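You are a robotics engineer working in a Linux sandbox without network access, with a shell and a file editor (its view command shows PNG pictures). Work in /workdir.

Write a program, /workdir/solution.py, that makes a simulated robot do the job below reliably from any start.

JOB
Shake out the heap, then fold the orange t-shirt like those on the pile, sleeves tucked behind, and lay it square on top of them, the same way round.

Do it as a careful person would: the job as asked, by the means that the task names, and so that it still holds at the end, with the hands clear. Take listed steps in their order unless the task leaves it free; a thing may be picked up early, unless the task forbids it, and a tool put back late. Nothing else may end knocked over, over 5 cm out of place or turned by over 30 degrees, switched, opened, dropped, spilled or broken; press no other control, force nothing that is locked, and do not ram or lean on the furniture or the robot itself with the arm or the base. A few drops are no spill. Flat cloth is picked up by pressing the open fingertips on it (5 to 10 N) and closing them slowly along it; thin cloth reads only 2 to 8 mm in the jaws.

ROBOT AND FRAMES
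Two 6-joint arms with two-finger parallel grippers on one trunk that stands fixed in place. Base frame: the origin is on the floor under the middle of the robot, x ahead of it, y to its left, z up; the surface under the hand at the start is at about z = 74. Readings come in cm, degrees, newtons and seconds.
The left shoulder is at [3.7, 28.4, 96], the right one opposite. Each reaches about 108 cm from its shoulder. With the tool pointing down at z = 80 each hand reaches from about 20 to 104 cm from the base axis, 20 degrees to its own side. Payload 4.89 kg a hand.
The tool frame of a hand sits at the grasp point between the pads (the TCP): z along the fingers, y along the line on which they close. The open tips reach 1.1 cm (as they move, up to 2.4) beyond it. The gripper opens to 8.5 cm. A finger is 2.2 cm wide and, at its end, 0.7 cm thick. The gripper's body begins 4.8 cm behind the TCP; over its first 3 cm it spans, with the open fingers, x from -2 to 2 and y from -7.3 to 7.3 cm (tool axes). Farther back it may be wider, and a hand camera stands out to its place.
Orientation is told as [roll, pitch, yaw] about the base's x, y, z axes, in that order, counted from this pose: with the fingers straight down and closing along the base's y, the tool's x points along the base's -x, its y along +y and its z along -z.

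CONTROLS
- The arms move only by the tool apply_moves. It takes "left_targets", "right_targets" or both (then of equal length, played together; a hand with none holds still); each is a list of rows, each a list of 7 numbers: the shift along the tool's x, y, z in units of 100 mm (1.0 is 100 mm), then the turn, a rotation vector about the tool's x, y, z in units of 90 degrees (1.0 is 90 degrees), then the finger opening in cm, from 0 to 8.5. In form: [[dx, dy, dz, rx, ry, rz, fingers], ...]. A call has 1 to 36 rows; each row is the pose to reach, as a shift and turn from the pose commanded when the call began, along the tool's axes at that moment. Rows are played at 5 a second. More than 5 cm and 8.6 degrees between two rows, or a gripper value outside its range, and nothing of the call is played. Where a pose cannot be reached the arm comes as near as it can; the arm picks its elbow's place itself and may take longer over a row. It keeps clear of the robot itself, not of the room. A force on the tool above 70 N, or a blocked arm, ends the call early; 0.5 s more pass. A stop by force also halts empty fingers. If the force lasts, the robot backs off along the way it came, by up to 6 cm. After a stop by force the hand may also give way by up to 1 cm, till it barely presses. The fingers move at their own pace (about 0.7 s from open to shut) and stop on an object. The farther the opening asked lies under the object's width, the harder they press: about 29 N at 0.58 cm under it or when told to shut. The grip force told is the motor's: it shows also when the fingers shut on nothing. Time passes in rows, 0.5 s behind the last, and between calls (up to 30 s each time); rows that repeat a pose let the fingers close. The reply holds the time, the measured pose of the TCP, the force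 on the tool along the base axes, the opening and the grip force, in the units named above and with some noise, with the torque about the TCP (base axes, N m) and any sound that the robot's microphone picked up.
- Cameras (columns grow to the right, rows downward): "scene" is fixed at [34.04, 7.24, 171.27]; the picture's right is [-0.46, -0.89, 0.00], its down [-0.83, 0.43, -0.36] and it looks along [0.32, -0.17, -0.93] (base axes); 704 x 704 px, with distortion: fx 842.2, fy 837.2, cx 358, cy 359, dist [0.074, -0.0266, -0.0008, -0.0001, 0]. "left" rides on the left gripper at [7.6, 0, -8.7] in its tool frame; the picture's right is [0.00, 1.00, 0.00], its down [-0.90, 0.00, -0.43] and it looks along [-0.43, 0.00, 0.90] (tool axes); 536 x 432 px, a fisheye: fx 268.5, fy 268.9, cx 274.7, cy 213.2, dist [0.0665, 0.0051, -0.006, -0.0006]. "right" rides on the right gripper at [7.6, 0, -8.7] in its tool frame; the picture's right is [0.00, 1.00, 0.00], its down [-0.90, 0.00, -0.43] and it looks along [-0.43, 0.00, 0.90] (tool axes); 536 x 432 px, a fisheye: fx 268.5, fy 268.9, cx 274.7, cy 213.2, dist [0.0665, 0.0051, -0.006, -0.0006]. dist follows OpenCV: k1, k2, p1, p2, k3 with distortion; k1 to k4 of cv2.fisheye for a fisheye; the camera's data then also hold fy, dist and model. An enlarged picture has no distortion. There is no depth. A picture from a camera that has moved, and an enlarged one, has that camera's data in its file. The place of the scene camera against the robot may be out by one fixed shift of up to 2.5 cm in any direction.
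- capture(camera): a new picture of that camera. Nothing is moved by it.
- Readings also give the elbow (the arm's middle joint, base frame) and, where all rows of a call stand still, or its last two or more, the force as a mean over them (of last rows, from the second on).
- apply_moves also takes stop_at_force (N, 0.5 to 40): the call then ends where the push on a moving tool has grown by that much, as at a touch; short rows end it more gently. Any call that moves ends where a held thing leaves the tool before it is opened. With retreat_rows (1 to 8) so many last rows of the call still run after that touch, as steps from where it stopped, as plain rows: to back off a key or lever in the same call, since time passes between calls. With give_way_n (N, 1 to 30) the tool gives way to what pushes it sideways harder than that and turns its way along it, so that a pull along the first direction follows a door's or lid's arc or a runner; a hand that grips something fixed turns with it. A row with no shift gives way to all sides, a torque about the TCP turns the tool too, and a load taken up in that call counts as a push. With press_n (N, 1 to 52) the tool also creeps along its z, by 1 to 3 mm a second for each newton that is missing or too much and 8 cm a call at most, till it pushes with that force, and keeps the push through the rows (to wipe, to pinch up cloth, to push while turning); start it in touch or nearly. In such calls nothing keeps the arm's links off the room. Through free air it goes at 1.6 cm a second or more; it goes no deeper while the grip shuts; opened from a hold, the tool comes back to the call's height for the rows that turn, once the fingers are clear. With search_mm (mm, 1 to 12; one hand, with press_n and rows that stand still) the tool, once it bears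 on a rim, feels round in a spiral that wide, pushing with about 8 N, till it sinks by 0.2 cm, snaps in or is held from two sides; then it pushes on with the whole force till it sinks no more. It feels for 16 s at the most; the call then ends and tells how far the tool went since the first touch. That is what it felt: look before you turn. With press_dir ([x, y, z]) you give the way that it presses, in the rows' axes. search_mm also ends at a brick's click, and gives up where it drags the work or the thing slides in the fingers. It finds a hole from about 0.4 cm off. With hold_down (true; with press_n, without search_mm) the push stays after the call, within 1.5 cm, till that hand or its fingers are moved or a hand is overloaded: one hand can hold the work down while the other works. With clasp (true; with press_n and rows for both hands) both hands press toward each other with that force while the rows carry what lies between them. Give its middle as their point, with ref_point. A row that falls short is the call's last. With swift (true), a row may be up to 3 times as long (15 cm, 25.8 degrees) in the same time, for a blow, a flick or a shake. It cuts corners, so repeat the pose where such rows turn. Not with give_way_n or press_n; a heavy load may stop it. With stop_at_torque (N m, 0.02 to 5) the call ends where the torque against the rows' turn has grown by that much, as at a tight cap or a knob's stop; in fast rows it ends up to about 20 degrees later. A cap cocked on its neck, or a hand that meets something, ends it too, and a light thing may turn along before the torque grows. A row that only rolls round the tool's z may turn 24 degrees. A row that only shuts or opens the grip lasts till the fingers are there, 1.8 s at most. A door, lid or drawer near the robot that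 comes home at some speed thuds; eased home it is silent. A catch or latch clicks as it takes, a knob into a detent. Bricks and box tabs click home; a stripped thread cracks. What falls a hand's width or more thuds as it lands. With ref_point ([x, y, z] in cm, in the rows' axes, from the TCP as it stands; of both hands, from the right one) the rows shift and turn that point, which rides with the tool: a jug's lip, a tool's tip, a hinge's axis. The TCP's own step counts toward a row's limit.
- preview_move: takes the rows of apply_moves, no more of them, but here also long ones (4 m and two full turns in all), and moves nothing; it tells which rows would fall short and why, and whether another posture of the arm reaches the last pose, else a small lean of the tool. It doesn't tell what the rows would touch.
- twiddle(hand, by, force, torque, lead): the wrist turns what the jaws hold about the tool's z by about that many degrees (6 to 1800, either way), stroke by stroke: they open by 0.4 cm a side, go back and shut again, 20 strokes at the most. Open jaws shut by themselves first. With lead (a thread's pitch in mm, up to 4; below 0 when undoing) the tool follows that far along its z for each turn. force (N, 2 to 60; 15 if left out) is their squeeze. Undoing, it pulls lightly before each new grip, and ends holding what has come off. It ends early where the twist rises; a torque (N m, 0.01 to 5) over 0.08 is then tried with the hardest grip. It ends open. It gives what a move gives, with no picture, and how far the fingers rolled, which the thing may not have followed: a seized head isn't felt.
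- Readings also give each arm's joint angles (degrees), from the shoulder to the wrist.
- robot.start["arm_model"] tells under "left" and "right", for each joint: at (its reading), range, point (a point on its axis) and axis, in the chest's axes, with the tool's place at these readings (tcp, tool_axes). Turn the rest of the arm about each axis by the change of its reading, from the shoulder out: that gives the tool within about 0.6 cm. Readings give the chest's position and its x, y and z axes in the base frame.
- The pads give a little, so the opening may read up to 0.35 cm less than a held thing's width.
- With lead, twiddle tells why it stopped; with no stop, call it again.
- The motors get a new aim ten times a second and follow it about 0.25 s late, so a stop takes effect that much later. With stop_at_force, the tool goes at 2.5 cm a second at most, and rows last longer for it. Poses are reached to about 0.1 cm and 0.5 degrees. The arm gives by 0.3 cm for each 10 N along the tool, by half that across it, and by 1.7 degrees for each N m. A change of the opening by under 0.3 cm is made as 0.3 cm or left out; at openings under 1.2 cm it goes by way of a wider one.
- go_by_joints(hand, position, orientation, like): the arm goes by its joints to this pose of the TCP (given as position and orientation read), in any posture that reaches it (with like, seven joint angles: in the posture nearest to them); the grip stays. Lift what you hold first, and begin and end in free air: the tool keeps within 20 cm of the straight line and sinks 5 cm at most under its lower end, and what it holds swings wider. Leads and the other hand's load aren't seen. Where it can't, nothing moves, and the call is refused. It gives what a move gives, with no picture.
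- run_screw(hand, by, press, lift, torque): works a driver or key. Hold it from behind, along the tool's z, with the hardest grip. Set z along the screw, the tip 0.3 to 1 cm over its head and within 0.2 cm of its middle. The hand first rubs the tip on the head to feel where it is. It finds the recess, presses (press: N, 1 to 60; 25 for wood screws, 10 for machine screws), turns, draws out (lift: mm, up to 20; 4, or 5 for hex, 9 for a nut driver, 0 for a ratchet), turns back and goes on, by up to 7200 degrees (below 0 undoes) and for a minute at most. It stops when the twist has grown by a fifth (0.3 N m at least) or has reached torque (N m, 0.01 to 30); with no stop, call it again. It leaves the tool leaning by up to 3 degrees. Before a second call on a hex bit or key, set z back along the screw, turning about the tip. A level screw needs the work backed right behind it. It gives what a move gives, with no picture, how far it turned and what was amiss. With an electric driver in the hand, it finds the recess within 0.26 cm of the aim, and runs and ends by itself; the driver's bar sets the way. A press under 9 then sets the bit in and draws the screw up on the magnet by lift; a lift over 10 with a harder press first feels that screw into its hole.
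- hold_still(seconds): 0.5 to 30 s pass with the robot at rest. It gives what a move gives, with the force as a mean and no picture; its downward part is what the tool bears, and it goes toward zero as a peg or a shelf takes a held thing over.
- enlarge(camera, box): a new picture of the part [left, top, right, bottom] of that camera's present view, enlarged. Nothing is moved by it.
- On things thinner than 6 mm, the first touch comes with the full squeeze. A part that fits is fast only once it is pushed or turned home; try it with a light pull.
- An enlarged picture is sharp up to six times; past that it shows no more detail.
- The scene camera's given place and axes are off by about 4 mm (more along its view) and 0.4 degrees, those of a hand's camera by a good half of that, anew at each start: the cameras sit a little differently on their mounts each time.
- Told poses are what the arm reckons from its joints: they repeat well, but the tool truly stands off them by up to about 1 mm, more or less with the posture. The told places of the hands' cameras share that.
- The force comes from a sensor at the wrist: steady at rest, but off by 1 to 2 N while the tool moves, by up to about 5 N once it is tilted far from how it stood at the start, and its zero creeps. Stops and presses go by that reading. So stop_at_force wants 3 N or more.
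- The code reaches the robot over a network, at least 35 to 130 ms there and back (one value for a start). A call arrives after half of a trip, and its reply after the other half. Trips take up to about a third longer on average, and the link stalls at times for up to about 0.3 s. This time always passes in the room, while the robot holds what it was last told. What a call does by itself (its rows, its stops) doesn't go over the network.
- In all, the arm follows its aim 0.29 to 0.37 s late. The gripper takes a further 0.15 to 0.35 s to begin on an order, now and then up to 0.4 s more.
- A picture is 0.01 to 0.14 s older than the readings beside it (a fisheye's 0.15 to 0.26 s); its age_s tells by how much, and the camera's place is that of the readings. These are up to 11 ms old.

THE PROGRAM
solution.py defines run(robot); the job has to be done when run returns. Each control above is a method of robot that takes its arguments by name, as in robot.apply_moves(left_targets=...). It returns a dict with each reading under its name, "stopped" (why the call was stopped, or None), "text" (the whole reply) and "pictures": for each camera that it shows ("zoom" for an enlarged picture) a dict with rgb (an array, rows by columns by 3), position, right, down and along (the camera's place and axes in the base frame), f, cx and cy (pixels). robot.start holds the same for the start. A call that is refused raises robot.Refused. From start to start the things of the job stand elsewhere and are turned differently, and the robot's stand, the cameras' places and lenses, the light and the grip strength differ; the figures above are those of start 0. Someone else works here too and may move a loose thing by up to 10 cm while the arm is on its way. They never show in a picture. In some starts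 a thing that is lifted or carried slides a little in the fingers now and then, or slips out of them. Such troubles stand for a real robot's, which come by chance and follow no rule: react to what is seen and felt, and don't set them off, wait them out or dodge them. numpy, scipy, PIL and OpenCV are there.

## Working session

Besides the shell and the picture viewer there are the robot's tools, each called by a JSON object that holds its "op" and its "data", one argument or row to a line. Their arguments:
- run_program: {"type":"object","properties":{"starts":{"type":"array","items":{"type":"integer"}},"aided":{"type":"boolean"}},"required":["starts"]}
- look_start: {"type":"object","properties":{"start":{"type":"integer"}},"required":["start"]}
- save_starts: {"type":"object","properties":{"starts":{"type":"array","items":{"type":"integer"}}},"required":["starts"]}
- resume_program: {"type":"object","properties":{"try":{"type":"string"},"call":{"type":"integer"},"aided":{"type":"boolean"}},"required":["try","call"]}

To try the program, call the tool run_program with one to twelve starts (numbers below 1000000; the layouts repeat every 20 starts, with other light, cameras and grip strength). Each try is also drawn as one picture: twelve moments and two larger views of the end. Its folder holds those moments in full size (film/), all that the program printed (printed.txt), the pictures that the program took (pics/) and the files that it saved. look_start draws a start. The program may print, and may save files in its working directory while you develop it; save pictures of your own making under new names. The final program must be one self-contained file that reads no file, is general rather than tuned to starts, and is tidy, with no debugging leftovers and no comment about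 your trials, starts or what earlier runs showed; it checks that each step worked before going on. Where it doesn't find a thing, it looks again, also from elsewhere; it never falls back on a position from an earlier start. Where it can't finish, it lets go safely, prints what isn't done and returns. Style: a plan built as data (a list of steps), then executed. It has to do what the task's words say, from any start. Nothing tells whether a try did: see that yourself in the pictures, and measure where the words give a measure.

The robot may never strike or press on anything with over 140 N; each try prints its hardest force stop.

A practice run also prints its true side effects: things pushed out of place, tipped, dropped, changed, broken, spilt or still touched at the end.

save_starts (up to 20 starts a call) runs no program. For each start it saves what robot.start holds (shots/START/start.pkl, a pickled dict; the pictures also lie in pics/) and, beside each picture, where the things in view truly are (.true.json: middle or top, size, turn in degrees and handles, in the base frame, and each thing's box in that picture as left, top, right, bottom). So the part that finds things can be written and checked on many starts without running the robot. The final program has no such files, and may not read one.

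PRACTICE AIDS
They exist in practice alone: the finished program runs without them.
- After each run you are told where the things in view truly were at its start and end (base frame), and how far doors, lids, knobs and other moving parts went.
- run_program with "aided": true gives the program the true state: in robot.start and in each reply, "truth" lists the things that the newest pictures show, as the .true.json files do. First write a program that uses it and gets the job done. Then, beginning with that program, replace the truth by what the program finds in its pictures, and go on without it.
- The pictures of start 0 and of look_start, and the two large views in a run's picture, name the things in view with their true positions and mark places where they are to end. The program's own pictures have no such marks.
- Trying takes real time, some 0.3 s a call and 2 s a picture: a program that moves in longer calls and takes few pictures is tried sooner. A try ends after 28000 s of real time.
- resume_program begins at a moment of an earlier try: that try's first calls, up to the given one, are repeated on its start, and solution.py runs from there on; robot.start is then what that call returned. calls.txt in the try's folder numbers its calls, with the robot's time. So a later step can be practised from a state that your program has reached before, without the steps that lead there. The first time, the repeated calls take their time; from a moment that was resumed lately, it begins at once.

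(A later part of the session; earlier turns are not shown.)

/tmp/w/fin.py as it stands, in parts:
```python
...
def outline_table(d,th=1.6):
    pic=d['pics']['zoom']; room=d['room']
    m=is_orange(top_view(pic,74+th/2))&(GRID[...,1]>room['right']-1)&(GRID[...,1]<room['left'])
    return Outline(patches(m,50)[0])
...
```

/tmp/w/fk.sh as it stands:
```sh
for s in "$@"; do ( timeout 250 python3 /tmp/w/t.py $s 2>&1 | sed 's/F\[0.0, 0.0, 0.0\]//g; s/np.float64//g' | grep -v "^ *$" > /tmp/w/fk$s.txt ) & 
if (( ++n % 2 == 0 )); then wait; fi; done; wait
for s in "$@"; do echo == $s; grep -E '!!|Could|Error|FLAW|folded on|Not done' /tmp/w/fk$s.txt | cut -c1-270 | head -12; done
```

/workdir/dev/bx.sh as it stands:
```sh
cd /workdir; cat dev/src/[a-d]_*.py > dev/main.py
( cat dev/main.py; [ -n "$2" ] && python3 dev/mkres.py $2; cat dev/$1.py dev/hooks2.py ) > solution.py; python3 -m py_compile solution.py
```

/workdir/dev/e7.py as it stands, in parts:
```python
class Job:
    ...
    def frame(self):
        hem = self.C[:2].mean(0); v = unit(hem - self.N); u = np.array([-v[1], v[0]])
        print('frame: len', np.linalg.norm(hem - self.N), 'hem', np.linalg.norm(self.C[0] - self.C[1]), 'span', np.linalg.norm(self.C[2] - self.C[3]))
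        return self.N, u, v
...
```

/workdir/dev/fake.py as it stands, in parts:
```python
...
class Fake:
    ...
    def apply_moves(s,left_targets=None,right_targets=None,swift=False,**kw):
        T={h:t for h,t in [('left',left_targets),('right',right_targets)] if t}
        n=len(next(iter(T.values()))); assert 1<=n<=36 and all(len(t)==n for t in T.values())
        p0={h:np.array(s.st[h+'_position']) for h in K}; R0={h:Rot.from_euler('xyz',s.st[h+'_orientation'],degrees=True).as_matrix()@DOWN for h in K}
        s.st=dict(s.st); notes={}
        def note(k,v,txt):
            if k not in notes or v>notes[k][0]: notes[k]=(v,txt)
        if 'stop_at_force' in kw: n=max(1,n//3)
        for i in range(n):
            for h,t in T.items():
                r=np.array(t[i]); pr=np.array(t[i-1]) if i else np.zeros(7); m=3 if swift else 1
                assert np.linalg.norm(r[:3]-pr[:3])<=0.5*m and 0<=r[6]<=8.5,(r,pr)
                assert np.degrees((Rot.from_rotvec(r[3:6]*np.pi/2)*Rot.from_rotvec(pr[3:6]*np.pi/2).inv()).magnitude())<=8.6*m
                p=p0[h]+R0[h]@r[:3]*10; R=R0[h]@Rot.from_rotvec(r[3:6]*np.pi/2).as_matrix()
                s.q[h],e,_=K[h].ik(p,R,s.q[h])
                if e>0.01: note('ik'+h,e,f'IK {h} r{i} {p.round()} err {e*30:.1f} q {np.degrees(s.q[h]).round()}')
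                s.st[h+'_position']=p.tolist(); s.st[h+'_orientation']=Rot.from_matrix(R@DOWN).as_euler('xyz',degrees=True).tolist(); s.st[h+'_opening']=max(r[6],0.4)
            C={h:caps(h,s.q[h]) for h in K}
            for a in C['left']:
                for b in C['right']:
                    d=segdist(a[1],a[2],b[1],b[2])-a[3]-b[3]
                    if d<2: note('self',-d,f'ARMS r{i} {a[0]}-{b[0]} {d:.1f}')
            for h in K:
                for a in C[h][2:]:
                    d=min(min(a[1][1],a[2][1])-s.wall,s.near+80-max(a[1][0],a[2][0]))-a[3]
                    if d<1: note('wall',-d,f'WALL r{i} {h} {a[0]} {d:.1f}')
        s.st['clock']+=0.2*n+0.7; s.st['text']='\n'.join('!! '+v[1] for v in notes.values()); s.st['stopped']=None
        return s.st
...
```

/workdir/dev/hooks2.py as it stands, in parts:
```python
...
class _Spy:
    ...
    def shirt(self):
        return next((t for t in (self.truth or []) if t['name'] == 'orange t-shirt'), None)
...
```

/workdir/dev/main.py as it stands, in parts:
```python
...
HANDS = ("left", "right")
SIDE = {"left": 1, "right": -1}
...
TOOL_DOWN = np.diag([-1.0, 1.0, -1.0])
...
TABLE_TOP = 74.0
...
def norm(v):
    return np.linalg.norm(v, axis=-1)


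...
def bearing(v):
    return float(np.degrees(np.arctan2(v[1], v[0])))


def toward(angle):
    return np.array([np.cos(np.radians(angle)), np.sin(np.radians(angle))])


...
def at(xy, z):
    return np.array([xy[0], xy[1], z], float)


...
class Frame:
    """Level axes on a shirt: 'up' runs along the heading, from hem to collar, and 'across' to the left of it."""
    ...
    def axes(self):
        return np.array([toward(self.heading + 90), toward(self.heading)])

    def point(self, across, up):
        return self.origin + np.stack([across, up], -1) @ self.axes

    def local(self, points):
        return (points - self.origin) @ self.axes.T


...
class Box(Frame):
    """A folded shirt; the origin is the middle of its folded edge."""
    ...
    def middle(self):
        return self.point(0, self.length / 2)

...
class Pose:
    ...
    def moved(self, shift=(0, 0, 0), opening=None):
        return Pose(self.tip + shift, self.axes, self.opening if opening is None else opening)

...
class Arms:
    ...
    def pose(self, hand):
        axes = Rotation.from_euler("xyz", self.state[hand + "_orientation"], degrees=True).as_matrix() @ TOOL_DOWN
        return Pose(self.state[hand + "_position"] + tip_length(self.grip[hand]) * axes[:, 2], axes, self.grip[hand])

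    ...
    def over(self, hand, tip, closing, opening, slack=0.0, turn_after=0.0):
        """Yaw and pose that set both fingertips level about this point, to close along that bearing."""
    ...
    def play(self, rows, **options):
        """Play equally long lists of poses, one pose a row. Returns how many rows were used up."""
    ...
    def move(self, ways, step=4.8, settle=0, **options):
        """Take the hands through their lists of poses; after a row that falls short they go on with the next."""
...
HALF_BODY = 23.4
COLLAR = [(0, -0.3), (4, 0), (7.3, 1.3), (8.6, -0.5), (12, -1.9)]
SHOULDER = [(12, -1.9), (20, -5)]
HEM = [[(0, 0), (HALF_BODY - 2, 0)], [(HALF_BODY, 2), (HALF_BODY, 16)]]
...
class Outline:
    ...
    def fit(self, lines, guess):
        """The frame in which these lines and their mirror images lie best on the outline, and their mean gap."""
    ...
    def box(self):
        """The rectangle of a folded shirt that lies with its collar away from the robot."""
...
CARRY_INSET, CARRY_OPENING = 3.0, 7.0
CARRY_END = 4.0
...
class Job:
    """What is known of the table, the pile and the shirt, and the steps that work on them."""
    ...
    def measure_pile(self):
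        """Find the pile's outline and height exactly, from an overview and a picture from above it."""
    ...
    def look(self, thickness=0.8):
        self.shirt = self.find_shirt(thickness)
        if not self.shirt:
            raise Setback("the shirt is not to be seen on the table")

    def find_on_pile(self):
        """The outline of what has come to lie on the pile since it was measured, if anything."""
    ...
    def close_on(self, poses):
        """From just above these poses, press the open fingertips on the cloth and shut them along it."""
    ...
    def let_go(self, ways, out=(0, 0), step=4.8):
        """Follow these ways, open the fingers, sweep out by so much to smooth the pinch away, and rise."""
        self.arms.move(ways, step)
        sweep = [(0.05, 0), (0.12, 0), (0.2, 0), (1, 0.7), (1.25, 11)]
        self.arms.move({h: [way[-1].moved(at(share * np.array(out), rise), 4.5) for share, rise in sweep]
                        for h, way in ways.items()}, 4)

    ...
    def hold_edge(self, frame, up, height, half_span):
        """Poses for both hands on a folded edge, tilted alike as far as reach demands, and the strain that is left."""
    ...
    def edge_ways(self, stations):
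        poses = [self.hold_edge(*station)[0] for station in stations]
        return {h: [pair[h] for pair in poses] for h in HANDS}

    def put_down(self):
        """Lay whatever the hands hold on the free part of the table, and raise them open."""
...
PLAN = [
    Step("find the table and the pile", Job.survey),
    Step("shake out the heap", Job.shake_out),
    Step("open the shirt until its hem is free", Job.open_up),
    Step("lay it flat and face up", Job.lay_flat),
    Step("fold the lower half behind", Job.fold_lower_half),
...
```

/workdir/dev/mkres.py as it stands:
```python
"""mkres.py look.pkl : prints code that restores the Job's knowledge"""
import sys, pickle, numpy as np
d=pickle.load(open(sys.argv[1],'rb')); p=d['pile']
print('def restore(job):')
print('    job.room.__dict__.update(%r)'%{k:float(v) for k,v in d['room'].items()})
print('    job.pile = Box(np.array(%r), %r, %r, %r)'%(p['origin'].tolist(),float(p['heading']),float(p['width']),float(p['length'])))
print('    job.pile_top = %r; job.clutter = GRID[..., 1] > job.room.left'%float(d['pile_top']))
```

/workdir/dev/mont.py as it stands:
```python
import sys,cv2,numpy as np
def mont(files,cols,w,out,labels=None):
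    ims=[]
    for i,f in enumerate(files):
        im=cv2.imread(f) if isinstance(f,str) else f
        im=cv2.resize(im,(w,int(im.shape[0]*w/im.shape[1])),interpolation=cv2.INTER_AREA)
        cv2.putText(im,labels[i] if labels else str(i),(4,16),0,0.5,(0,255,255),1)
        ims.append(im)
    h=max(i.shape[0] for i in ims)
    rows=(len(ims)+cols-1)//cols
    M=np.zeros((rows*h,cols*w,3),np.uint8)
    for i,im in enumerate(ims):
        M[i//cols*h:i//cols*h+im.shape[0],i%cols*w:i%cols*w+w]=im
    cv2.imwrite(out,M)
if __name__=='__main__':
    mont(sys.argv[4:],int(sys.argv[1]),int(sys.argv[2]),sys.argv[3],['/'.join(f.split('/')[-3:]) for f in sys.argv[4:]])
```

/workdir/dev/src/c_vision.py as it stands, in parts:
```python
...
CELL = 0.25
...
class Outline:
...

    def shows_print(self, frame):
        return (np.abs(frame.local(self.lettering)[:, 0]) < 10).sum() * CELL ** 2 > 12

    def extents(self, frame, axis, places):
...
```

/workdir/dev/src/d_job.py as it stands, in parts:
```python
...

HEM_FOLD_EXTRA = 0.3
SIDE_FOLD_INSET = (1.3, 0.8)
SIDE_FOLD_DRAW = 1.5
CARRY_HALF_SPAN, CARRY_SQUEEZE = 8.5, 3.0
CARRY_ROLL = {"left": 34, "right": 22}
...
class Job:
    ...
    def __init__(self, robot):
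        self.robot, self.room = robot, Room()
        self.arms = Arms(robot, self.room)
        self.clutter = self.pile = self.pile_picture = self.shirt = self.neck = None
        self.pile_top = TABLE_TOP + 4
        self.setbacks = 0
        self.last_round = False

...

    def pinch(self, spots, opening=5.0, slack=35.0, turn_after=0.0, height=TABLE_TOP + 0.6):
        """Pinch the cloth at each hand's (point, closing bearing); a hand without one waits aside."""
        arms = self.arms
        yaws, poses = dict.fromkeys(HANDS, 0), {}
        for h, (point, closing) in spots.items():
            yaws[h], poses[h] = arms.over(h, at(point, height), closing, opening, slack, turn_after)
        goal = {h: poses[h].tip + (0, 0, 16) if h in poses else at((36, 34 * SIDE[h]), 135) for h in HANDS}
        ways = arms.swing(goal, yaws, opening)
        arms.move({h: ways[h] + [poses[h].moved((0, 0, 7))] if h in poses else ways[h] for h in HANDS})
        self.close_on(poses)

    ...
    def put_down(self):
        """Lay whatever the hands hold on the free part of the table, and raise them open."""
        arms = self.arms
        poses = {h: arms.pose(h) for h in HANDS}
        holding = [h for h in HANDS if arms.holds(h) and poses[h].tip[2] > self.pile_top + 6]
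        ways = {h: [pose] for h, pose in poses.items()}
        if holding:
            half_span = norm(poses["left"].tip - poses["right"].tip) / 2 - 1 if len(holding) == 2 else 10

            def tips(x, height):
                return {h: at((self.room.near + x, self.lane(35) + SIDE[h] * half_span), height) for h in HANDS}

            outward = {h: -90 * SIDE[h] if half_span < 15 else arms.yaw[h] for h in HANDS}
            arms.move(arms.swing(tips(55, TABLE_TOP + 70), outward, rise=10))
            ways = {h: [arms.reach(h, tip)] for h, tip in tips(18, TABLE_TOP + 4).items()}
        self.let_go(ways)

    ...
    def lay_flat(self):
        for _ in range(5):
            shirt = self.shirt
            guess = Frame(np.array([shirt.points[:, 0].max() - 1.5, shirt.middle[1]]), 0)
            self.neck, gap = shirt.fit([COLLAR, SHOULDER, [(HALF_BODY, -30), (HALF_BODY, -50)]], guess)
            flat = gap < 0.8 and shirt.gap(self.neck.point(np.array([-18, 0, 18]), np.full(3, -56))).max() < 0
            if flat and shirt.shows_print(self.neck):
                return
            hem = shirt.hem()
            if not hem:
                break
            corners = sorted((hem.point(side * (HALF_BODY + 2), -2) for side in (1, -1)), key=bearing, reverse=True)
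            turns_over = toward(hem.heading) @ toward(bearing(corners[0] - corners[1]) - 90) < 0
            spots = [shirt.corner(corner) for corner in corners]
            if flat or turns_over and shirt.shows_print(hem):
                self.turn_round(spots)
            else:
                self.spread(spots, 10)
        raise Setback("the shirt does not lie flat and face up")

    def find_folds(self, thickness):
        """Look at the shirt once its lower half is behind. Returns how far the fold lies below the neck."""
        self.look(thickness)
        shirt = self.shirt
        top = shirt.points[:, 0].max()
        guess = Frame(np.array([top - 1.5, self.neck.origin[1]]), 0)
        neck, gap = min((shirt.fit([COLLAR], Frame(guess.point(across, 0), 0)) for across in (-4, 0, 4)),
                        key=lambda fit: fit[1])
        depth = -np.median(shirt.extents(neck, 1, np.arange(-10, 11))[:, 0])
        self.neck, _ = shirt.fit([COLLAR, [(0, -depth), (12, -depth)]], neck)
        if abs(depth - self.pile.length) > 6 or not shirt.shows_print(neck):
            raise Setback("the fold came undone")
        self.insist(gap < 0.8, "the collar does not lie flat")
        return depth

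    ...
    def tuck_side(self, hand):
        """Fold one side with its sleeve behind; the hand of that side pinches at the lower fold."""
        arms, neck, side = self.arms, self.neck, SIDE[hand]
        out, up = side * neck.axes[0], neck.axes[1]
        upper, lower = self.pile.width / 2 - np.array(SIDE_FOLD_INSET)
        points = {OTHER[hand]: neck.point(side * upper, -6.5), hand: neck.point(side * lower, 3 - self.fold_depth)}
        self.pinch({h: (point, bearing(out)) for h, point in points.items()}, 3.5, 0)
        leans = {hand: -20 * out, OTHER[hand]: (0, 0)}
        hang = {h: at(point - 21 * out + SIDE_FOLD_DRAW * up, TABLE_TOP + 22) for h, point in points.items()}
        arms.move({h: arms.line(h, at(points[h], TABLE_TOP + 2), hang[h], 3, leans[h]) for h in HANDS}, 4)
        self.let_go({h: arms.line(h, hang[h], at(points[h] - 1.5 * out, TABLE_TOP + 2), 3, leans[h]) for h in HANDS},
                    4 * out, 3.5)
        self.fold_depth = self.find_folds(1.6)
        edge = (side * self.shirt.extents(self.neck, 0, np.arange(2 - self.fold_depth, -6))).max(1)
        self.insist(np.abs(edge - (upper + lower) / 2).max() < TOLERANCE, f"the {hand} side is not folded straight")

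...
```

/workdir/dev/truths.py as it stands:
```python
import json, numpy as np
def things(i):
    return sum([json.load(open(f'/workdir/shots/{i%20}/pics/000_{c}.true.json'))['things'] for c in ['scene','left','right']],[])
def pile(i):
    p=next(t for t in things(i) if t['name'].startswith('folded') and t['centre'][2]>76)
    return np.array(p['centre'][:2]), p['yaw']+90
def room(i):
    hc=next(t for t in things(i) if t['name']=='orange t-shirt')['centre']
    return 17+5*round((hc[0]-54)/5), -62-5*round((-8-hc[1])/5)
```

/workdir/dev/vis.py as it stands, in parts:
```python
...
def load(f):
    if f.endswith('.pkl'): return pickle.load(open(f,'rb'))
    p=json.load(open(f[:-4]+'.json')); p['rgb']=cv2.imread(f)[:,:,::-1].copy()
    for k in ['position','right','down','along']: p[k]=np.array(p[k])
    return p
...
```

View /tmp/w/a.png

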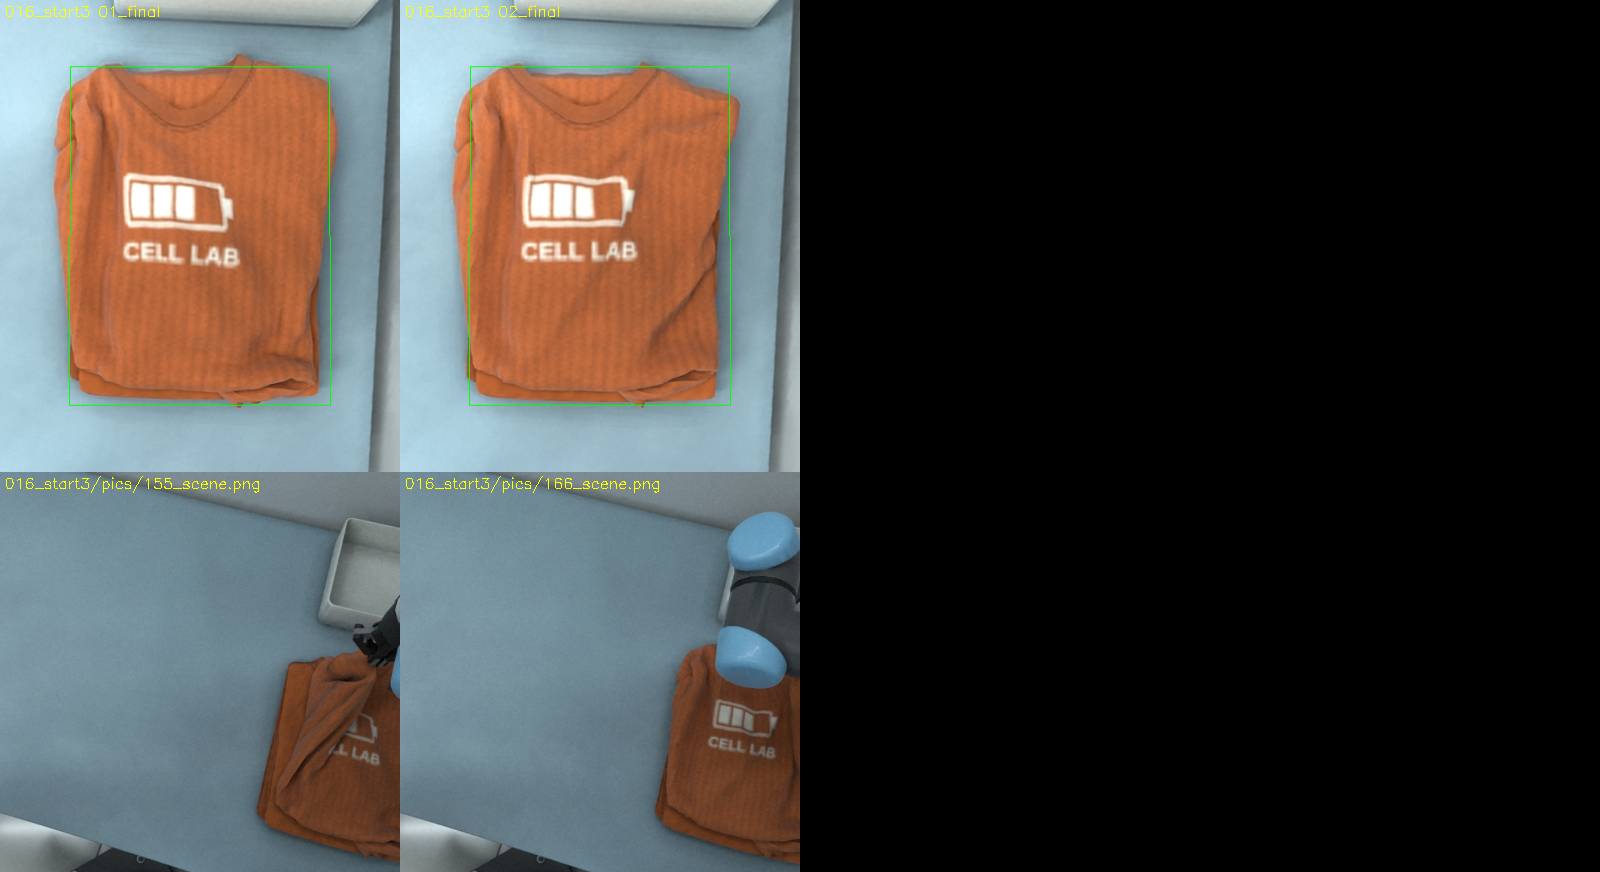

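```bash
cd /workdir; for s in 0 2 3 4 5 9 12 13 16 17 18 19; do python3 - <<EOF
import sys,re; sys.path.insert(0,'dev')
from main import *; import truths
t=open('runs/013_start$s/printed.txt').read().split('STEP lay it square')[-1].split('press_n')[-1]
c,h=truths.pile($s); fr=Frame(c,h); out=[]
for l in [l for l in t.split('\n') if '#' in l][:-2]:
    o=[]
    for m in re.finditer(r'([LR]) (\[[^]]*\]) (\[[^]]*\]) o([\d.]+)',l):
        p,e=np.array(eval(m[2])),eval(m[3]); z=(Rotation.from_euler('xyz',e,degrees=True).as_matrix()@TOOL_DOWN)[:,2]; tip=p+2.4*z
        o.append('%s %s z%.1f roll %.0f pitch %.0f o%s'%(m[1],fr.local(tip[:2]).round(1),tip[2]-77.9,np.degrees(np.arcsin(-z[:2]@fr.axes[0])),np.degrees(np.arctan2(z[:2]@fr.axes[1],-z[2])),m[4]))
    print($s,*o,'SHORT' if 'reach' in l else '')
EOF
done
```

```text
0 L [ 5.4 19.8] z36.8 roll 35 pitch 39 o0.58 R [-5.5 19.9] z36.6 roll 23 pitch 39 o0.64 
0 L [  9.3 -14.3] z1.6 roll 34 pitch -9 o0.51 R [ -7.5 -14.5] z1.6 roll 22 pitch -8 o0.67 
2 L [ 4.7 18.8] z35.7 roll 35 pitch 26 o0.68 R [-5.7 19. ] z36.1 roll 23 pitch 27 o0.61 
2 L [  9.3 -13.8] z2.1 roll 33 pitch -25 o0.65 R [ -7.6 -14. ] z1.9 roll 21 pitch -24 o0.61 
3 L [ 4.9 20.2] z36.9 roll 35 pitch 43 o0.67 R [-6.1 19.9] z36.6 roll 23 pitch 43 o0.72 
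3 L [  9.1 -13.7] z1.4 roll 34 pitch -0 o0.67 R [ -8.2 -14.3] z1.3 roll 22 pitch -1 o0.72 
4 L [ 6.  13.4] z34.2 roll 44 pitch 62 o0.75 R [-6.6 12.6] z34.4 roll 24 pitch 63 o0.75 
4 L [  9.3 -13.3] z1.4 roll 34 pitch -1 o0.72 R [ -7.9 -14.2] z1.6 roll 22 pitch -0 o0.75 
5 L [ 5.1 18.2] z35.2 roll 38 pitch -2 o0.65 R [-5.8 17.6] z35.1 roll 22 pitch -1 o0.60 
5 L [  9.7 -14.4] z1.8 roll 33 pitch -25 o0.65 R [ -7.5 -14.8] z1.7 roll 21 pitch -24 o0.55 
9 L [ 4.7 19. ] z35.0 roll 35 pitch 26 o0.81 R [-6.3 18.4] z35.1 roll 24 pitch 27 o0.75 
9 L [  9.2 -13.5] z1.4 roll 33 pitch -29 o0.72 R [ -8.  -14.2] z1.5 roll 22 pitch -29 o0.75 
12 L [ 4.5 18.8] z35.0 roll 44 pitch 67 o0.72 R [-6.5 18.1] z35.0 roll 24 pitch 67 o0.52 
12 L [  9.4 -13.5] z1.9 roll 33 pitch -13 o0.68 R [ -7.8 -14.4] z1.8 roll 22 pitch -13 o0.52 
13 L [ 5.3 17.6] z34.2 roll 38 pitch 2 o0.75 R [-5.9 17.2] z34.1 roll 22 pitch 3 o0.71 
13 L [  9.  -13.6] z2.3 roll 34 pitch -25 o0.71 R [ -7.8 -13.9] z2.3 roll 21 pitch -24 o0.71 
16 L [ 5.9 14.1] z34.9 roll 51 pitch 54 o0.40 R [-6.4 13.6] z34.8 roll 23 pitch 55 o0.80 
16 L [ 6.1 13.8] z35.7 roll 51 pitch 54 o0.40 R [-6.3 13.5] z35.9 roll 23 pitch 56 o0.80 
16 L [  9.2 -13.9] z1.5 roll 34 pitch -13 o0.40 R [ -7.7 -14.4] z1.4 roll 22 pitch -12 o0.76 
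17 L [ 4.3 18.3] z34.6 roll 35 pitch 39 o0.80 R [-6.4 18. ] z35.4 roll 23 pitch 39 o0.71 
17 L [  8.4 -14.2] z1.4 roll 34 pitch -1 o0.80 R [ -8.5 -14.8] z1.5 roll 22 pitch 0 o0.71 
18 L [ 5.3 13.5] z35.1 roll 44 pitch 71 o0.71 R [-6.9 13.1] z35.4 roll 24 pitch 71 o0.65 
18 L [  9.  -13.9] z1.6 roll 34 pitch -1 o0.65 R [ -7.9 -14.5] z1.7 roll 22 pitch -1 o0.65 
19 L [ 5.  14.2] z34.4 roll 60 pitch 58 o0.48 R [-6.  14.1] z34.2 roll 24 pitch 59 o0.79 
19 L [ 5.4 14.4] z35.1 roll 60 pitch 58 o0.48 R [-5.6 14.2] z35.1 roll 23 pitch 60 o0.79 
19 L [  9.1 -13.2] z2.0 roll 34 pitch -20 o0.48 R [ -8.  -13.8] z1.7 roll 22 pitch -20 o0.72 
```

```bash
cd /workdir; cat > /tmp/w/hemchk.py <<'EOF'
import sys, glob, pickle, os, re
sys.path[:0]=['/workdir/dev','/tmp/w']
import numpy as np, cv2
from main import *
from fin import outline_table
np.set_printoptions(precision=1,suppress=True,linewidth=200)
fs=[]
for p in sys.argv[1:]: fs+=sorted(glob.glob(p))
for f in fs:
    d=pickle.load(open(f,'rb')); o=outline_table(d,0.8)
    t=next(t for t in d['truth'] if t['name']=='orange t-shirt'); c=np.array(t['own_corners'])[:2,:2]
    hull = cv2.approxPolyDP(cv2.convexHull(o.points.astype(np.float32)), 1.5, True)[:, 0].astype(float)
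    fits = [o.fit(HEM, Frame((a + b) / 2, bearing(a - b) - 90)) for a in hull for b in hull if abs(norm(a - b) - 2 * HALF_BODY) < 9 and (o.middle - a) @ toward(bearing(a - b) - 90) > 12]
    fr,g=min(fits,key=lambda f:f[1],default=(None,9))
    guess = Frame(np.array([o.points[:, 0].max() - 1.5, o.middle[1]]), 0)
    neck, gap = o.fit([COLLAR, SHOULDER, [(HALF_BODY, -30), (HALF_BODY, -50)]], guess)
    cg=o.fit([COLLAR],neck)[1]
    L=neck.local(o.lettering) if len(o.lettering) else np.zeros((1,2))
    print(f.split('/')[-2],os.path.basename(f)[4:-4].ljust(12),'hem gap %.2f err %.0f'%(g,norm(fr.origin-c.mean(0)) if fr else -1),'| flat %.2f collar %.2f print'%(gap,cg),L.mean(0),int(len(L)/16),'area %d'%o.area)
EOF
python3 /tmp/w/hemchk.py 'runs/013_*/look*openup.pkl' 'runs/013_*/look*layflat.pkl'
```

```text
013_start0 04_openup    hem gap 0.86 err 1 | flat 3.40 collar 0.56 print [0. 0.] 0 area 2088
013_start12 04_openup    hem gap 1.56 err 46 | flat 2.11 collar 0.47 print [0. 0.] 0 area 2439
013_start12 05_openup    hem gap 0.22 err 1 | flat 1.35 collar 0.66 print [0. 0.] 0 area 2481
013_start13 04_openup    hem gap 1.23 err 42 | flat 2.23 collar 0.53 print [-12.9 -23. ] 76 area 2162
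013_start13 05_openup    hem gap 0.38 err 1 | flat 1.24 collar 0.62 print [0. 0.] 0 area 2486
013_start16 04_openup    hem gap 1.51 err 46 | flat 2.04 collar 0.48 print [0. 0.] 0 area 2250
013_start16 05_openup    hem gap 0.20 err 2 | flat 1.31 collar 0.64 print [0. 0.] 0 area 2512
013_start17 04_openup    hem gap 1.35 err 37 | flat 2.58 collar 0.46 print [-14.3 -22.7] 58 area 1857
013_start17 05_openup    hem gap 0.31 err 2 | flat 1.29 collar 0.64 print [0. 0.] 0 area 2589
013_start18 04_openup    hem gap 1.50 err 8 | flat 2.25 collar 0.51 print [ 16.1 -21.3] 17 area 1843
013_start18 05_openup    hem gap 0.21 err 1 | flat 1.31 collar 0.61 print [0. 0.] 0 area 2262
013_start19 04_openup    hem gap 1.38 err 43 | flat 2.21 collar 0.50 print [-13.4 -22.6] 79 area 2210
013_start19 05_openup    hem gap 0.17 err 0 | flat 1.44 collar 0.64 print [0. 0.] 0 area 2613
013_start2 04_openup    hem gap 0.39 err 1 | flat 1.32 collar 0.66 print [0. 0.] 0 area 2447
013_start3 04_openup    hem gap 1.07 err 43 | flat 5.65 collar 0.51 print [0. 0.] 0 area 1359
013_start3 05_openup    hem gap 0.37 err 2 | flat 1.27 collar 0.61 print [0. 0.] 0 area 2569
013_start4 04_openup    hem gap 0.89 err 3 | flat 3.06 collar 0.58 print [0. 0.] 0 area 2239
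013_start5 04_openup    hem gap 1.35 err 29 | flat 2.24 collar 0.59 print [-15.4 -20.3] 13 area 2029
013_start5 05_openup    hem gap 0.22 err 1 | flat 1.36 collar 0.64 print [0. 0.] 0 area 2415
013_start9 04_openup    hem gap 1.62 err 29 | flat 2.87 collar 0.60 print [0. 0.] 0 area 1828
013_start9 05_openup    hem gap 1.17 err 20 | flat 2.13 collar 0.46 print [  4.2 -26.3] 34 area 1943
013_start9 06_openup    hem gap 1.18 err 53 | flat 1.15 collar 0.50 print [0. 0.] 0 area 2699
013_start9 07_openup    hem gap 1.46 err 58 | flat 2.65 collar 0.68 print [  8.6 -26.6] 69 area 2426
013_start9 11_openup    hem gap 1.31 err 47 | flat 3.15 collar 0.50 print [ 17.5 -22.5] 16 area 1740
013_start9 12_openup    hem gap 0.69 err 5 | flat 1.24 collar 0.49 print [ -5.9 -11.5] 71 area 2380
013_start9 21_openup    hem gap 0.35 err 3 | flat 1.37 collar 0.58 print [ -2.2 -47.3] 73 area 2592
013_start0 05_layflat   hem gap 0.20 err 3 | flat 0.60 collar 0.59 print [  1.2 -17.7] 79 area 2961
013_start12 06_layflat   hem gap 0.23 err 3 | flat 0.53 collar 0.43 print [0. 0.] 0 area 2912
013_start12 07_layflat   hem gap 0.52 err 3 | flat 3.47 collar 0.46 print [0. 0.] 0 area 1502
013_start12 08_layflat   hem gap 0.26 err 5 | flat 0.52 collar 0.52 print [  0.  -18.8] 84 area 2682
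013_start13 06_layflat   hem gap 0.23 err 3 | flat 0.48 collar 0.49 print [ -0.  -18.1] 83 area 2942
013_start16 06_layflat   hem gap 0.30 err 3 | flat 0.45 collar 0.36 print [0. 0.] 0 area 2982
013_start16 07_layflat   hem gap 0.27 err 2 | flat 4.57 collar 0.58 print [0. 0.] 0 area 1410
013_start16 08_layflat   hem gap 0.25 err 2 | flat 0.58 collar 0.69 print [ -0.1 -18. ] 70 area 2936
013_start17 06_layflat   hem gap 0.48 err 2 | flat 0.78 collar 0.61 print [  0.1 -17.2] 73 area 2857
013_start18 06_layflat   hem gap 0.20 err 2 | flat 0.75 collar 1.15 print [  0.9 -17.2] 88 area 2857
013_start19 06_layflat   hem gap 0.20 err 2 | flat 0.63 collar 0.80 print [ -0.4 -18.3] 87 area 3037
013_start2 05_layflat   hem gap 0.22 err 3 | flat 0.35 collar 0.31 print [0. 0.] 0 area 2961
013_start2 06_layflat   hem gap 0.51 err 1 | flat 4.64 collar 0.44 print [0. 0.] 0 area 1403
013_start2 07_layflat   hem gap 0.36 err 4 | flat 0.62 collar 0.47 print [  0.3 -19.1] 83 area 2921
013_start3 06_layflat   hem gap 0.36 err 4 | flat 0.68 collar 0.30 print [  0.5 -17.9] 68 area 3021
013_start4 05_layflat   hem gap 0.39 err 3 | flat 0.59 collar 0.44 print [  1.  -17.7] 71 area 2754
013_start5 06_layflat   hem gap 0.15 err 2 | flat 0.45 collar 0.55 print [ -0.2 -18.1] 76 area 2919
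013_start9 13_layflat   hem gap 0.34 err 4 | flat 0.93 collar 0.44 print [ -9.7 -13.2] 67 area 2447
013_start9 14_layflat   hem gap 0.25 err 4 | flat 0.69 collar 0.73 print [-10.5 -14.4] 70 area 2481
013_start9 22_layflat   hem gap 0.44 err 2 | flat 5.63 collar 0.86 print [0. 0.] 0 area 1174
013_start9 23_layflat   hem gap 0.73 err 2 | flat 2.10 collar 0.52 print [ -4.7 -18.6] 26 area 1919
013_start9 24_layflat   hem gap 0.38 err 2 | flat 0.51 collar 0.43 print [  0.3 -18.9] 71 area 3048
```

```bash
cd /workdir; python3 - <<'EOF'
import re
p='dev/src/c_vision.py'; s=open(p).read()
s=s.replace('''    def shows_print(self, frame):
        return (np.abs(frame.local(self.lettering)[:, 0]) < 10).sum() * CELL ** 2 > 12
''','''    def shows_print(self, frame, within=HALF_BODY):
        """Whether the chest print lies on top, with its middle no farther than this from the frame's midline."""
        return len(self.lettering) * CELL ** 2 > 12 and abs(np.median(frame.local(self.lettering)[:, 0])) < within
''')
open(p,'w').write(s)
p='dev/src/d_job.py'; s=open(p).read()
s=s.replace('''            if flat and shirt.shows_print(self.neck):
                return
            hem = shirt.hem()
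            if not hem:
                break
''','''            if flat and shirt.shows_print(self.neck, 3):
                return
            hem = shirt.hem()
            if not hem or flat and shirt.shows_print(self.neck):
                break
''')
s=s.replace("not shirt.shows_print(neck):","not shirt.shows_print(neck, 4):")
s=s.replace("ways = {h: [pose] for h, pose in poses.items()}\n        if holding","ways = {h: [pose.moved((0, 0, min(0, 125 - pose.tip[2])))] for h, pose in poses.items()}\n        if holding")
s=s.replace("self.clutter = self.pile = self.pile_picture = self.shirt = self.neck = None","self.clutter = self.pile = self.pile_picture = self.shirt = self.neck = self.fold_depth = None")
s=s.replace("HEM_FOLD_EXTRA = 0.3","HEM_FOLD_EXTRA = -0.7")
s=s.replace('''yaws[h], poses[h] = arms.over(h, at(point, height), closing, opening, slack, turn_after)''','''yaws[h], poses[h] = arms.over(h, at(point, height), closing, opening + wider.get(h, 0), slack, turn_after)''')
s=s.replace("turn_after=0.0, height=TABLE_TOP + 0.6):","turn_after=0.0, height=TABLE_TOP + 0.6, wider={}):")
s=s.replace("for h, point in points.items()}, 3.5, 0)","for h, point in points.items()}, 3.5, 0, wider={hand: NEAR_WIDER})")
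s=s.replace("SIDE_FOLD_DRAW = 1.5","SIDE_FOLD_DRAW = 1.5\nNEAR_WIDER = 0")
open(p,'w').write(s)
EOF
python3 - <<'EOF'
import sys; sys.path.insert(0,'/workdir/dev')
import truths
open('/workdir/dev/piles.py','w').write('PILES = %r\n'%[truths.pile(i)[0].tolist() for i in range(20)]+'''def layout(job):
    return int(np.argmin(norm(np.array(PILES) - job.pile.middle - (0.2, -0.1))))
''')
for i in range(20): print(i,*truths.pile(i),truths.room(i))
EOF
```

```text
0 [ 50.4 -45.7] 2.0 (22, -62)
1 [ 46.  -46.1] -5.0 (17, -67)
2 [ 40.8 -44.2] -5.0 (17, -67)
3 [ 57.7 -40.3] 3.0 (27, -62)
4 [ 51.7 -54.5] -3.0 (27, -77)
5 [ 47.6 -44.6] 15.0 (22, -67)
6 [ 45.6 -45. ] -2.0 (22, -67)
7 [ 41.3 -49.3] -3.0 (17, -67)
8 [ 42.  -43.7] -5.0 (17, -72)
9 [ 41.1 -46.8] 0.0 (17, -67)
10 [ 44.  -40.5] 3.0 (17, -62)
11 [ 44.7 -44.8] 2.0 (22, -67)
12 [ 45.6 -52. ] -8.0 (22, -72)
13 [ 41.2 -43.3] 1.0 (17, -62)
14 [ 41.9 -42.1] 2.0 (17, -62)
15 [ 49.3 -45.6] -3.0 (22, -67)
16 [ 44.2 -58.3] -4.0 (17, -77)
17 [ 53.4 -43.4] -1.0 (22, -62)
18 [ 53.3 -51.6] -9.0 (27, -77)
19 [ 43.8 -59.8] 2.0 (17, -77)
```

```bash
cd /workdir; python3 - <<'EOF'
import sys; sys.path.insert(0,'/workdir/dev')
import truths
open('/workdir/dev/piles.py','w').write('PILES = %r\n'%[truths.pile(i)[0].tolist()+[truths.pile(i)[1]/3] for i in range(20)]+'''def layout(job, among):
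    d = norm(np.array(PILES) - np.r_[job.pile.middle + (0.2, -0.1), (job.pile.heading + 1.2) / 3])
    return min(among, key=lambda i: d[i])
''')
EOF
cat > dev/x2b.py <<'EOF'
STRICT = False
LAST_ROUND_AFTER_S = 100
def configure(robot): pass
CARRY_ROLL = {"left": 38, "right": 22}
A = dict(p=6.0, late=0, swing=7); B = dict(p=6.0, late=0, swing=0); C = dict(p=7.5, late=3, swing=0); D = dict(p=5.0, late=0, swing=7); E = dict(p=7.3, late=0, swing=0)
F = dict(p=7.3, late=0, swing=7)
VARIANTS = {0: (1.3, 0, [A, C, E]), 1: (1.3, 1.5, [B, A, C]), 3: (1.8, 0, [D, B, C]), 6: (1.3, 1.5, [C, A, E]), 7: (1.3, 0, [E, A, B]), 8: (1.8, 1.5, [D, C, A]),
            10: (1.3, 0, [B, F, A]), 11: (1.3, 1.5, [A, E, C]), 14: (0.8, 0, [C, F, B]), 15: (0.8, 1.5, [E, B, A]), 4: (1.3, 1.5, [A, F, A]), 18: (1.8, 0, [A, D, F])}
_survey = Job.survey
def survey(self):
    global SIDE_FOLD_INSET, NEAR_WIDER
    _survey(self); self.layout = layout(self, VARIANTS); self.var = VARIANTS[self.layout]; print('VARIANT', self.layout, self.var)
    SIDE_FOLD_INSET = (self.var[0] + 0.3, self.var[0]); NEAR_WIDER = self.var[1]
PLAN[0].action = survey
def transfer(self, packet, floor, p, late, swing, release):
    arms, top = self.arms, 77.9
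    print('TRANSFER', p, late, swing, 'release', release, 'packet', packet)
    pile = Frame(self.pile.middle, self.pile.heading + 1.2); pile = Frame(pile.point(-0.6, -self.pile.length / 2), pile.heading)
    hang = packet.length - 4
    packet = Frame(packet.point(-0.8, 0), packet.heading)
    for _ in range(3):
        poses = self.hold_edge(packet, 3.0 + 0.8 * (release == 2), floor + 1.1, p)[0]
        poses = {h: pose.moved(opening=CARRY_OPENING) for h, pose in poses.items()}
        arms.yaw = {h: -90 * SIDE[h] for h in HANDS}
        arms.move({h: [poses[h].moved((0, 4 * SIDE[h] + 4 * (floor > 75), 20)), poses[h].moved((0, 0, 7))][(_ > 0):] for h in HANDS})
        self.close_on(poses)
        if min(arms.state[h + '_opening'] for h in HANDS) > 0.52 or _ == 2: break
        arms.move({h: [arms.pose(h).moved(opening=3.5), arms.pose(h).moved(opening=7), arms.pose(h).moved((0, 0, 1), 7)] for h in HANDS})
        p += 1.2; print('REPINCH', p)
    self.pile_top = top
    for start in np.linspace(hang + 1.5, hang - 6.5, 9):
        if self.hold_edge(pile, start, top + hang + 2, p)[1] < 0.2: break
    print('START', start - hang)
    over = np.r_[packet.point(0, min(hang, start) if floor > 75 else hang), packet.heading], np.r_[pile.point(0, start - swing), pile.heading]
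    lift = [(packet, 7, floor + 8, p), (packet, 21, floor + 22, p)]
    carry = [(Frame(place[:2], place[2]), 0, top + hang + 3, p) for place in np.linspace(*over, 6 if floor < 75 else 2)]
    ways = self.edge_ways(lift + carry)
    far = self.hold_edge(pile, start, top + hang + 2, p)[0]
    for h in HANDS: ways[h][-1].axes = far[h].axes
    arms.move(ways, 4, settle=4)
    lay = [(pile, CARRY_END + share * (start - CARRY_END), top + 2.3 + height * (hang - 2.3), half_span)
           for share, height, half_span in [(1, 1.05, p), (1, 0.93, p), (0.92, 0.85, p - late), (0.6, 0.58, p - late), (0.3, 0.29, p), (0, 0, p)]]
    ways = self.edge_ways(lay); up = pile.axes[1]
    arms.move(ways, 3.9)
    ends = {h: way[-1] for h, way in ways.items()}
    if release == 0:
        self.let_go({h: [e] for h, e in ends.items()}, -0.8 * up, 3)
    elif release == 1:
        arms.move({h: [e.moved(at(-back * up, rise), 4.0) for back, rise in [(0, -0.4), (0.3, -0.6), (0.6, -0.6), (3, -0.7), (6, -0.7), (7.5, 0.5), (7.5, 11)]] for h, e in ends.items()}, 4)
    else:
        ends = {h: e.moved(at(0.8 * up, -1.0)) for h, e in ends.items()}
        arms.move({h: [e] for h, e in ends.items()})
        arms.play({h: [e.moved(at(-0.1 * o * up, -0.3), o) for o in (0, 0, 2, 4, 6, 7.5, 7.5)] for h, e in ends.items()}, press_n=3)
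        arms.move({h: [arms.pose(h).moved((0, 0, 11))] for h in HANDS})
    self.find_on_pile()
def lay_on_pile(self):
    self.measure_pile(); self.look(1.6)
    packet = self.shirt.box(); floor = TABLE_TOP
    for k, v in enumerate(self.var[2]):
        try:
            transfer(self, packet, floor, release=(k + list(VARIANTS).index(self.layout)) % 3, **v)
        except Setback as e:
            print('Could not transfer', e); self.put_down(); return
        packet = Box(self.pile.point(0, 0.3), self.pile.heading + 1.2, packet.width, min(packet.length, 37)); floor = 77.9
        if self.arms.state['clock'] > 340: break
PLAN[-1].action = lay_on_pile
EOF
cat dev/piles.py dev/x2b.py > dev/x2.py; sh dev/bx.sh x2; sed -i 's/^S.Job.check_stack=.*/S.Job.check_stack=S.Job.find_on_pile=lambda self:self.view_pile()/' /tmp/w/t.py; grep -n "opening" dev/fake.py | head; bash /tmp/w/fk.sh 0 4 18 8 3 14
```

```text
38:                s.st[h+'_position']=p.tolist(); s.st[h+'_orientation']=Rot.from_matrix(R@DOWN).as_euler('xyz',degrees=True).tolist(); s.st[h+'_opening']=max(r[6],0.4)
== 0
   #130 rows 2 t 285.3 +1.1 real 0 L [35.8, -37.4, 87.2] [-10, -38, -83] o7.00  R [36.2, -55.2, 87.5] [9, 22, 94] o7.00    !! WALL r1 right cam 0.7
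   #131 rows 3 t 286.6 +1.3 real 0 L [35.8, -37.4, 80.2] [-10, -38, -83] o7.00  R [36.2, -55.2, 80.5] [9, 22, 94] o7.00    !! WALL r2 right cam 0.7
   #132 rows 8 t 288.9 +2.3 real 0 L [35.9, -37.0, 80.7] [-10, -38, -83] o0.40  R [36.3, -54.8, 80.9] [9, 22, 94] o0.40  {'press_n': 7}  !! WALL r0 right cam 0.6
   #133 rows 3 t 290.2 +1.3 real 0 L [35.8, -37.5, 81.0] [-10, -38, -83] o7.00  R [36.2, -55.1, 81.2] [9, 22, 94] o7.00    !! WALL r1 right cam 0.8
   #134 rows 2 t 291.3 +1.1 real 0 L [35.8, -36.2, 87.2] [-10, -38, -83] o7.00  R [36.2, -56.3, 87.4] [9, 26, 95] o7.00    !! WALL r1 right cam 0.5
   #135 rows 3 t 292.6 +1.3 real 0 L [35.8, -36.2, 80.2] [-10, -38, -83] o7.00  R [36.2, -56.3, 80.4] [9, 26, 95] o7.00    !! WALL r2 right cam 0.5
   #136 rows 8 t 294.9 +2.3 real 0 L [35.9, -35.8, 80.7] [-10, -38, -83] o0.40  R [36.3, -55.8, 80.8] [9, 26, 95] o0.40  {'press_n': 7}  !! WALL r0 right cam 0.4
   #137 rows 18 t 299.2 +4.3 real 0 L [66.0, -35.2, 115.6] [29, -34, -106] o0.40  R [66.3, -55.4, 115.8] [-26, 24, 80] o0.40    !! WALL r7 right cam 0.1
   #138 rows 17 t 303.3 +4.1 real 0 L [36.4, -35.9, 82.1] [-5, -38, -86] o0.40  R [36.9, -56.1, 82.3] [4, 26, 93] o0.40    !! WALL r16 right cam 0.6
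   #139 rows 9 t 305.8 +2.5 real 0 L [28.9, -36.1, 92.9] [-5, -38, -86] o4.00  R [29.4, -56.3, 93.2] [4, 26, 93] o4.00    !! WALL r6 right cam 0.4 !! ARMS r8 body-sh -0.4
   #140 rows 18 t 310.1 +4.3 real 0 L [42.0, 18.0, 136.0] [0, 0, 0] o8.50  R [54.4, -39.3, 136.0] [0, 8, 0] o8.50    !! ARMS r0 body-sh 2.0
   #146 rows 2 t 320.2 +1.1 real 0 L [36.5, -37.6, 87.2] [-5, -38, -86] o7.00  R [36.9, -54.9, 87.5] [4, 22, 93] o7.00    !! WALL r1 right cam 0.9
== 4
The shirt lies folded on the pile.
== 18
The shirt lies folded on the pile.
== 8
   #157 rows 9 t 339.5 +2.5 real 0 L [22.3, -33.1, 92.8] [-29, -34, -78] o4.00  R [20.6, -50.4, 93.1] [26, 20, 94] o4.00    !! ARMS r7 body-sh -3.6
   #158 rows 18 t 343.8 +4.3 real 0 L [42.0, 18.0, 136.0] [0, 0, 0] o8.50  R [45.9, -37.3, 136.0] [0, 8, 0] o8.50    !! ARMS r0 body-sh 0.4
The shirt lies folded on the pile.
== 3
The shirt lies folded on the pile.
== 14
   #157 rows 9 t 342.1 +2.5 real 0 L [21.0, -34.0, 92.8] [-29, -34, -71] o4.00  R [21.5, -51.3, 93.1] [26, 20, 101] o4.00    !! ARMS r7 body-sh -4.8
   #158 rows 18 t 346.4 +4.3 real 0 L [42.0, 18.0, 136.0] [0, 0, 0] o8.50  R [45.9, -35.7, 136.0] [0, 8, 0] o8.50    !! ARMS r0 body-sh -0.8
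The shirt lies folded on the pile.
```

```bash
cd /workdir; sed -i 's/max(r\[6\],0.4)/max(r[6],0.7)/' dev/fake.py; sed -i 's/(6, -0.7), (7.5, 0.5), (7.5, 11)\]/(5.5, -0.7), (6, 3), (1, 8), (0, 11)]/' dev/x2b.py; cat dev/piles.py dev/x2b.py > dev/x2.py; sh dev/bx.sh x2; bash /tmp/w/fk.sh 0 8 14 10 7 1; grep -h VARIANT /tmp/w/fk{0,8,14,10,7,1}.txt | cut -c1-30
```

```text
== 0
The shirt lies folded on the pile.
== 8
   #133 rows 9 t 303.5 +2.5 real 0 L [29.4, -36.2, 92.8] [-25, -35, -81] o4.00  R [28.2, -48.7, 93.1] [21, 21, 92] o4.00    !! ARMS r5 body-sh 1.0
The shirt lies folded on the pile.
== 14
   #133 rows 9 t 306.1 +2.5 real 0 L [28.6, -36.2, 92.8] [-29, -34, -71] o4.00  R [29.0, -48.8, 93.1] [26, 20, 101] o4.00    !! ARMS r5 body-sh 1.1
The shirt lies folded on the pile.
== 10
   #123 rows 9 t 280.8 +2.5 real 0 L [30.3, -33.6, 92.9] [-20, -36, -76] o4.00  R [31.0, -48.7, 93.2] [17, 21, 99] o4.00    !! ARMS r5 body-sh 0.8
The shirt lies folded on the pile.
== 7
   #114 rows 9 t 258.2 +2.5 real 0 L [28.6, -41.0, 92.8] [-29, -34, -76] o4.00  R [27.8, -56.1, 93.1] [26, 20, 96] o4.00    !! ARMS r5 body-sh -0.1
The shirt lies folded on the pile.
== 1
The shirt lies folded on the pile.
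VARIANT 0 (1.3, 0, [{'p': 6.0,
VARIANT 8 (1.8, 1.5, [{'p': 5.
VARIANT 14 (0.8, 0, [{'p': 7.5
VARIANT 10 (1.3, 0, [{'p': 6.0
VARIANT 7 (1.3, 0, [{'p': 7.3,
VARIANT 1 (1.3, 1.5, [{'p': 6.
```

```bash
cd /workdir; sed -i 's/(5.5, -0.7), (6, 3), (1, 8)/(4.8, -0.7), (4.6, 3), (1, 8)/' dev/x2b.py; cat dev/piles.py dev/x2b.py > dev/x2.py; sh dev/bx.sh x2
```

```text
(no output)
```

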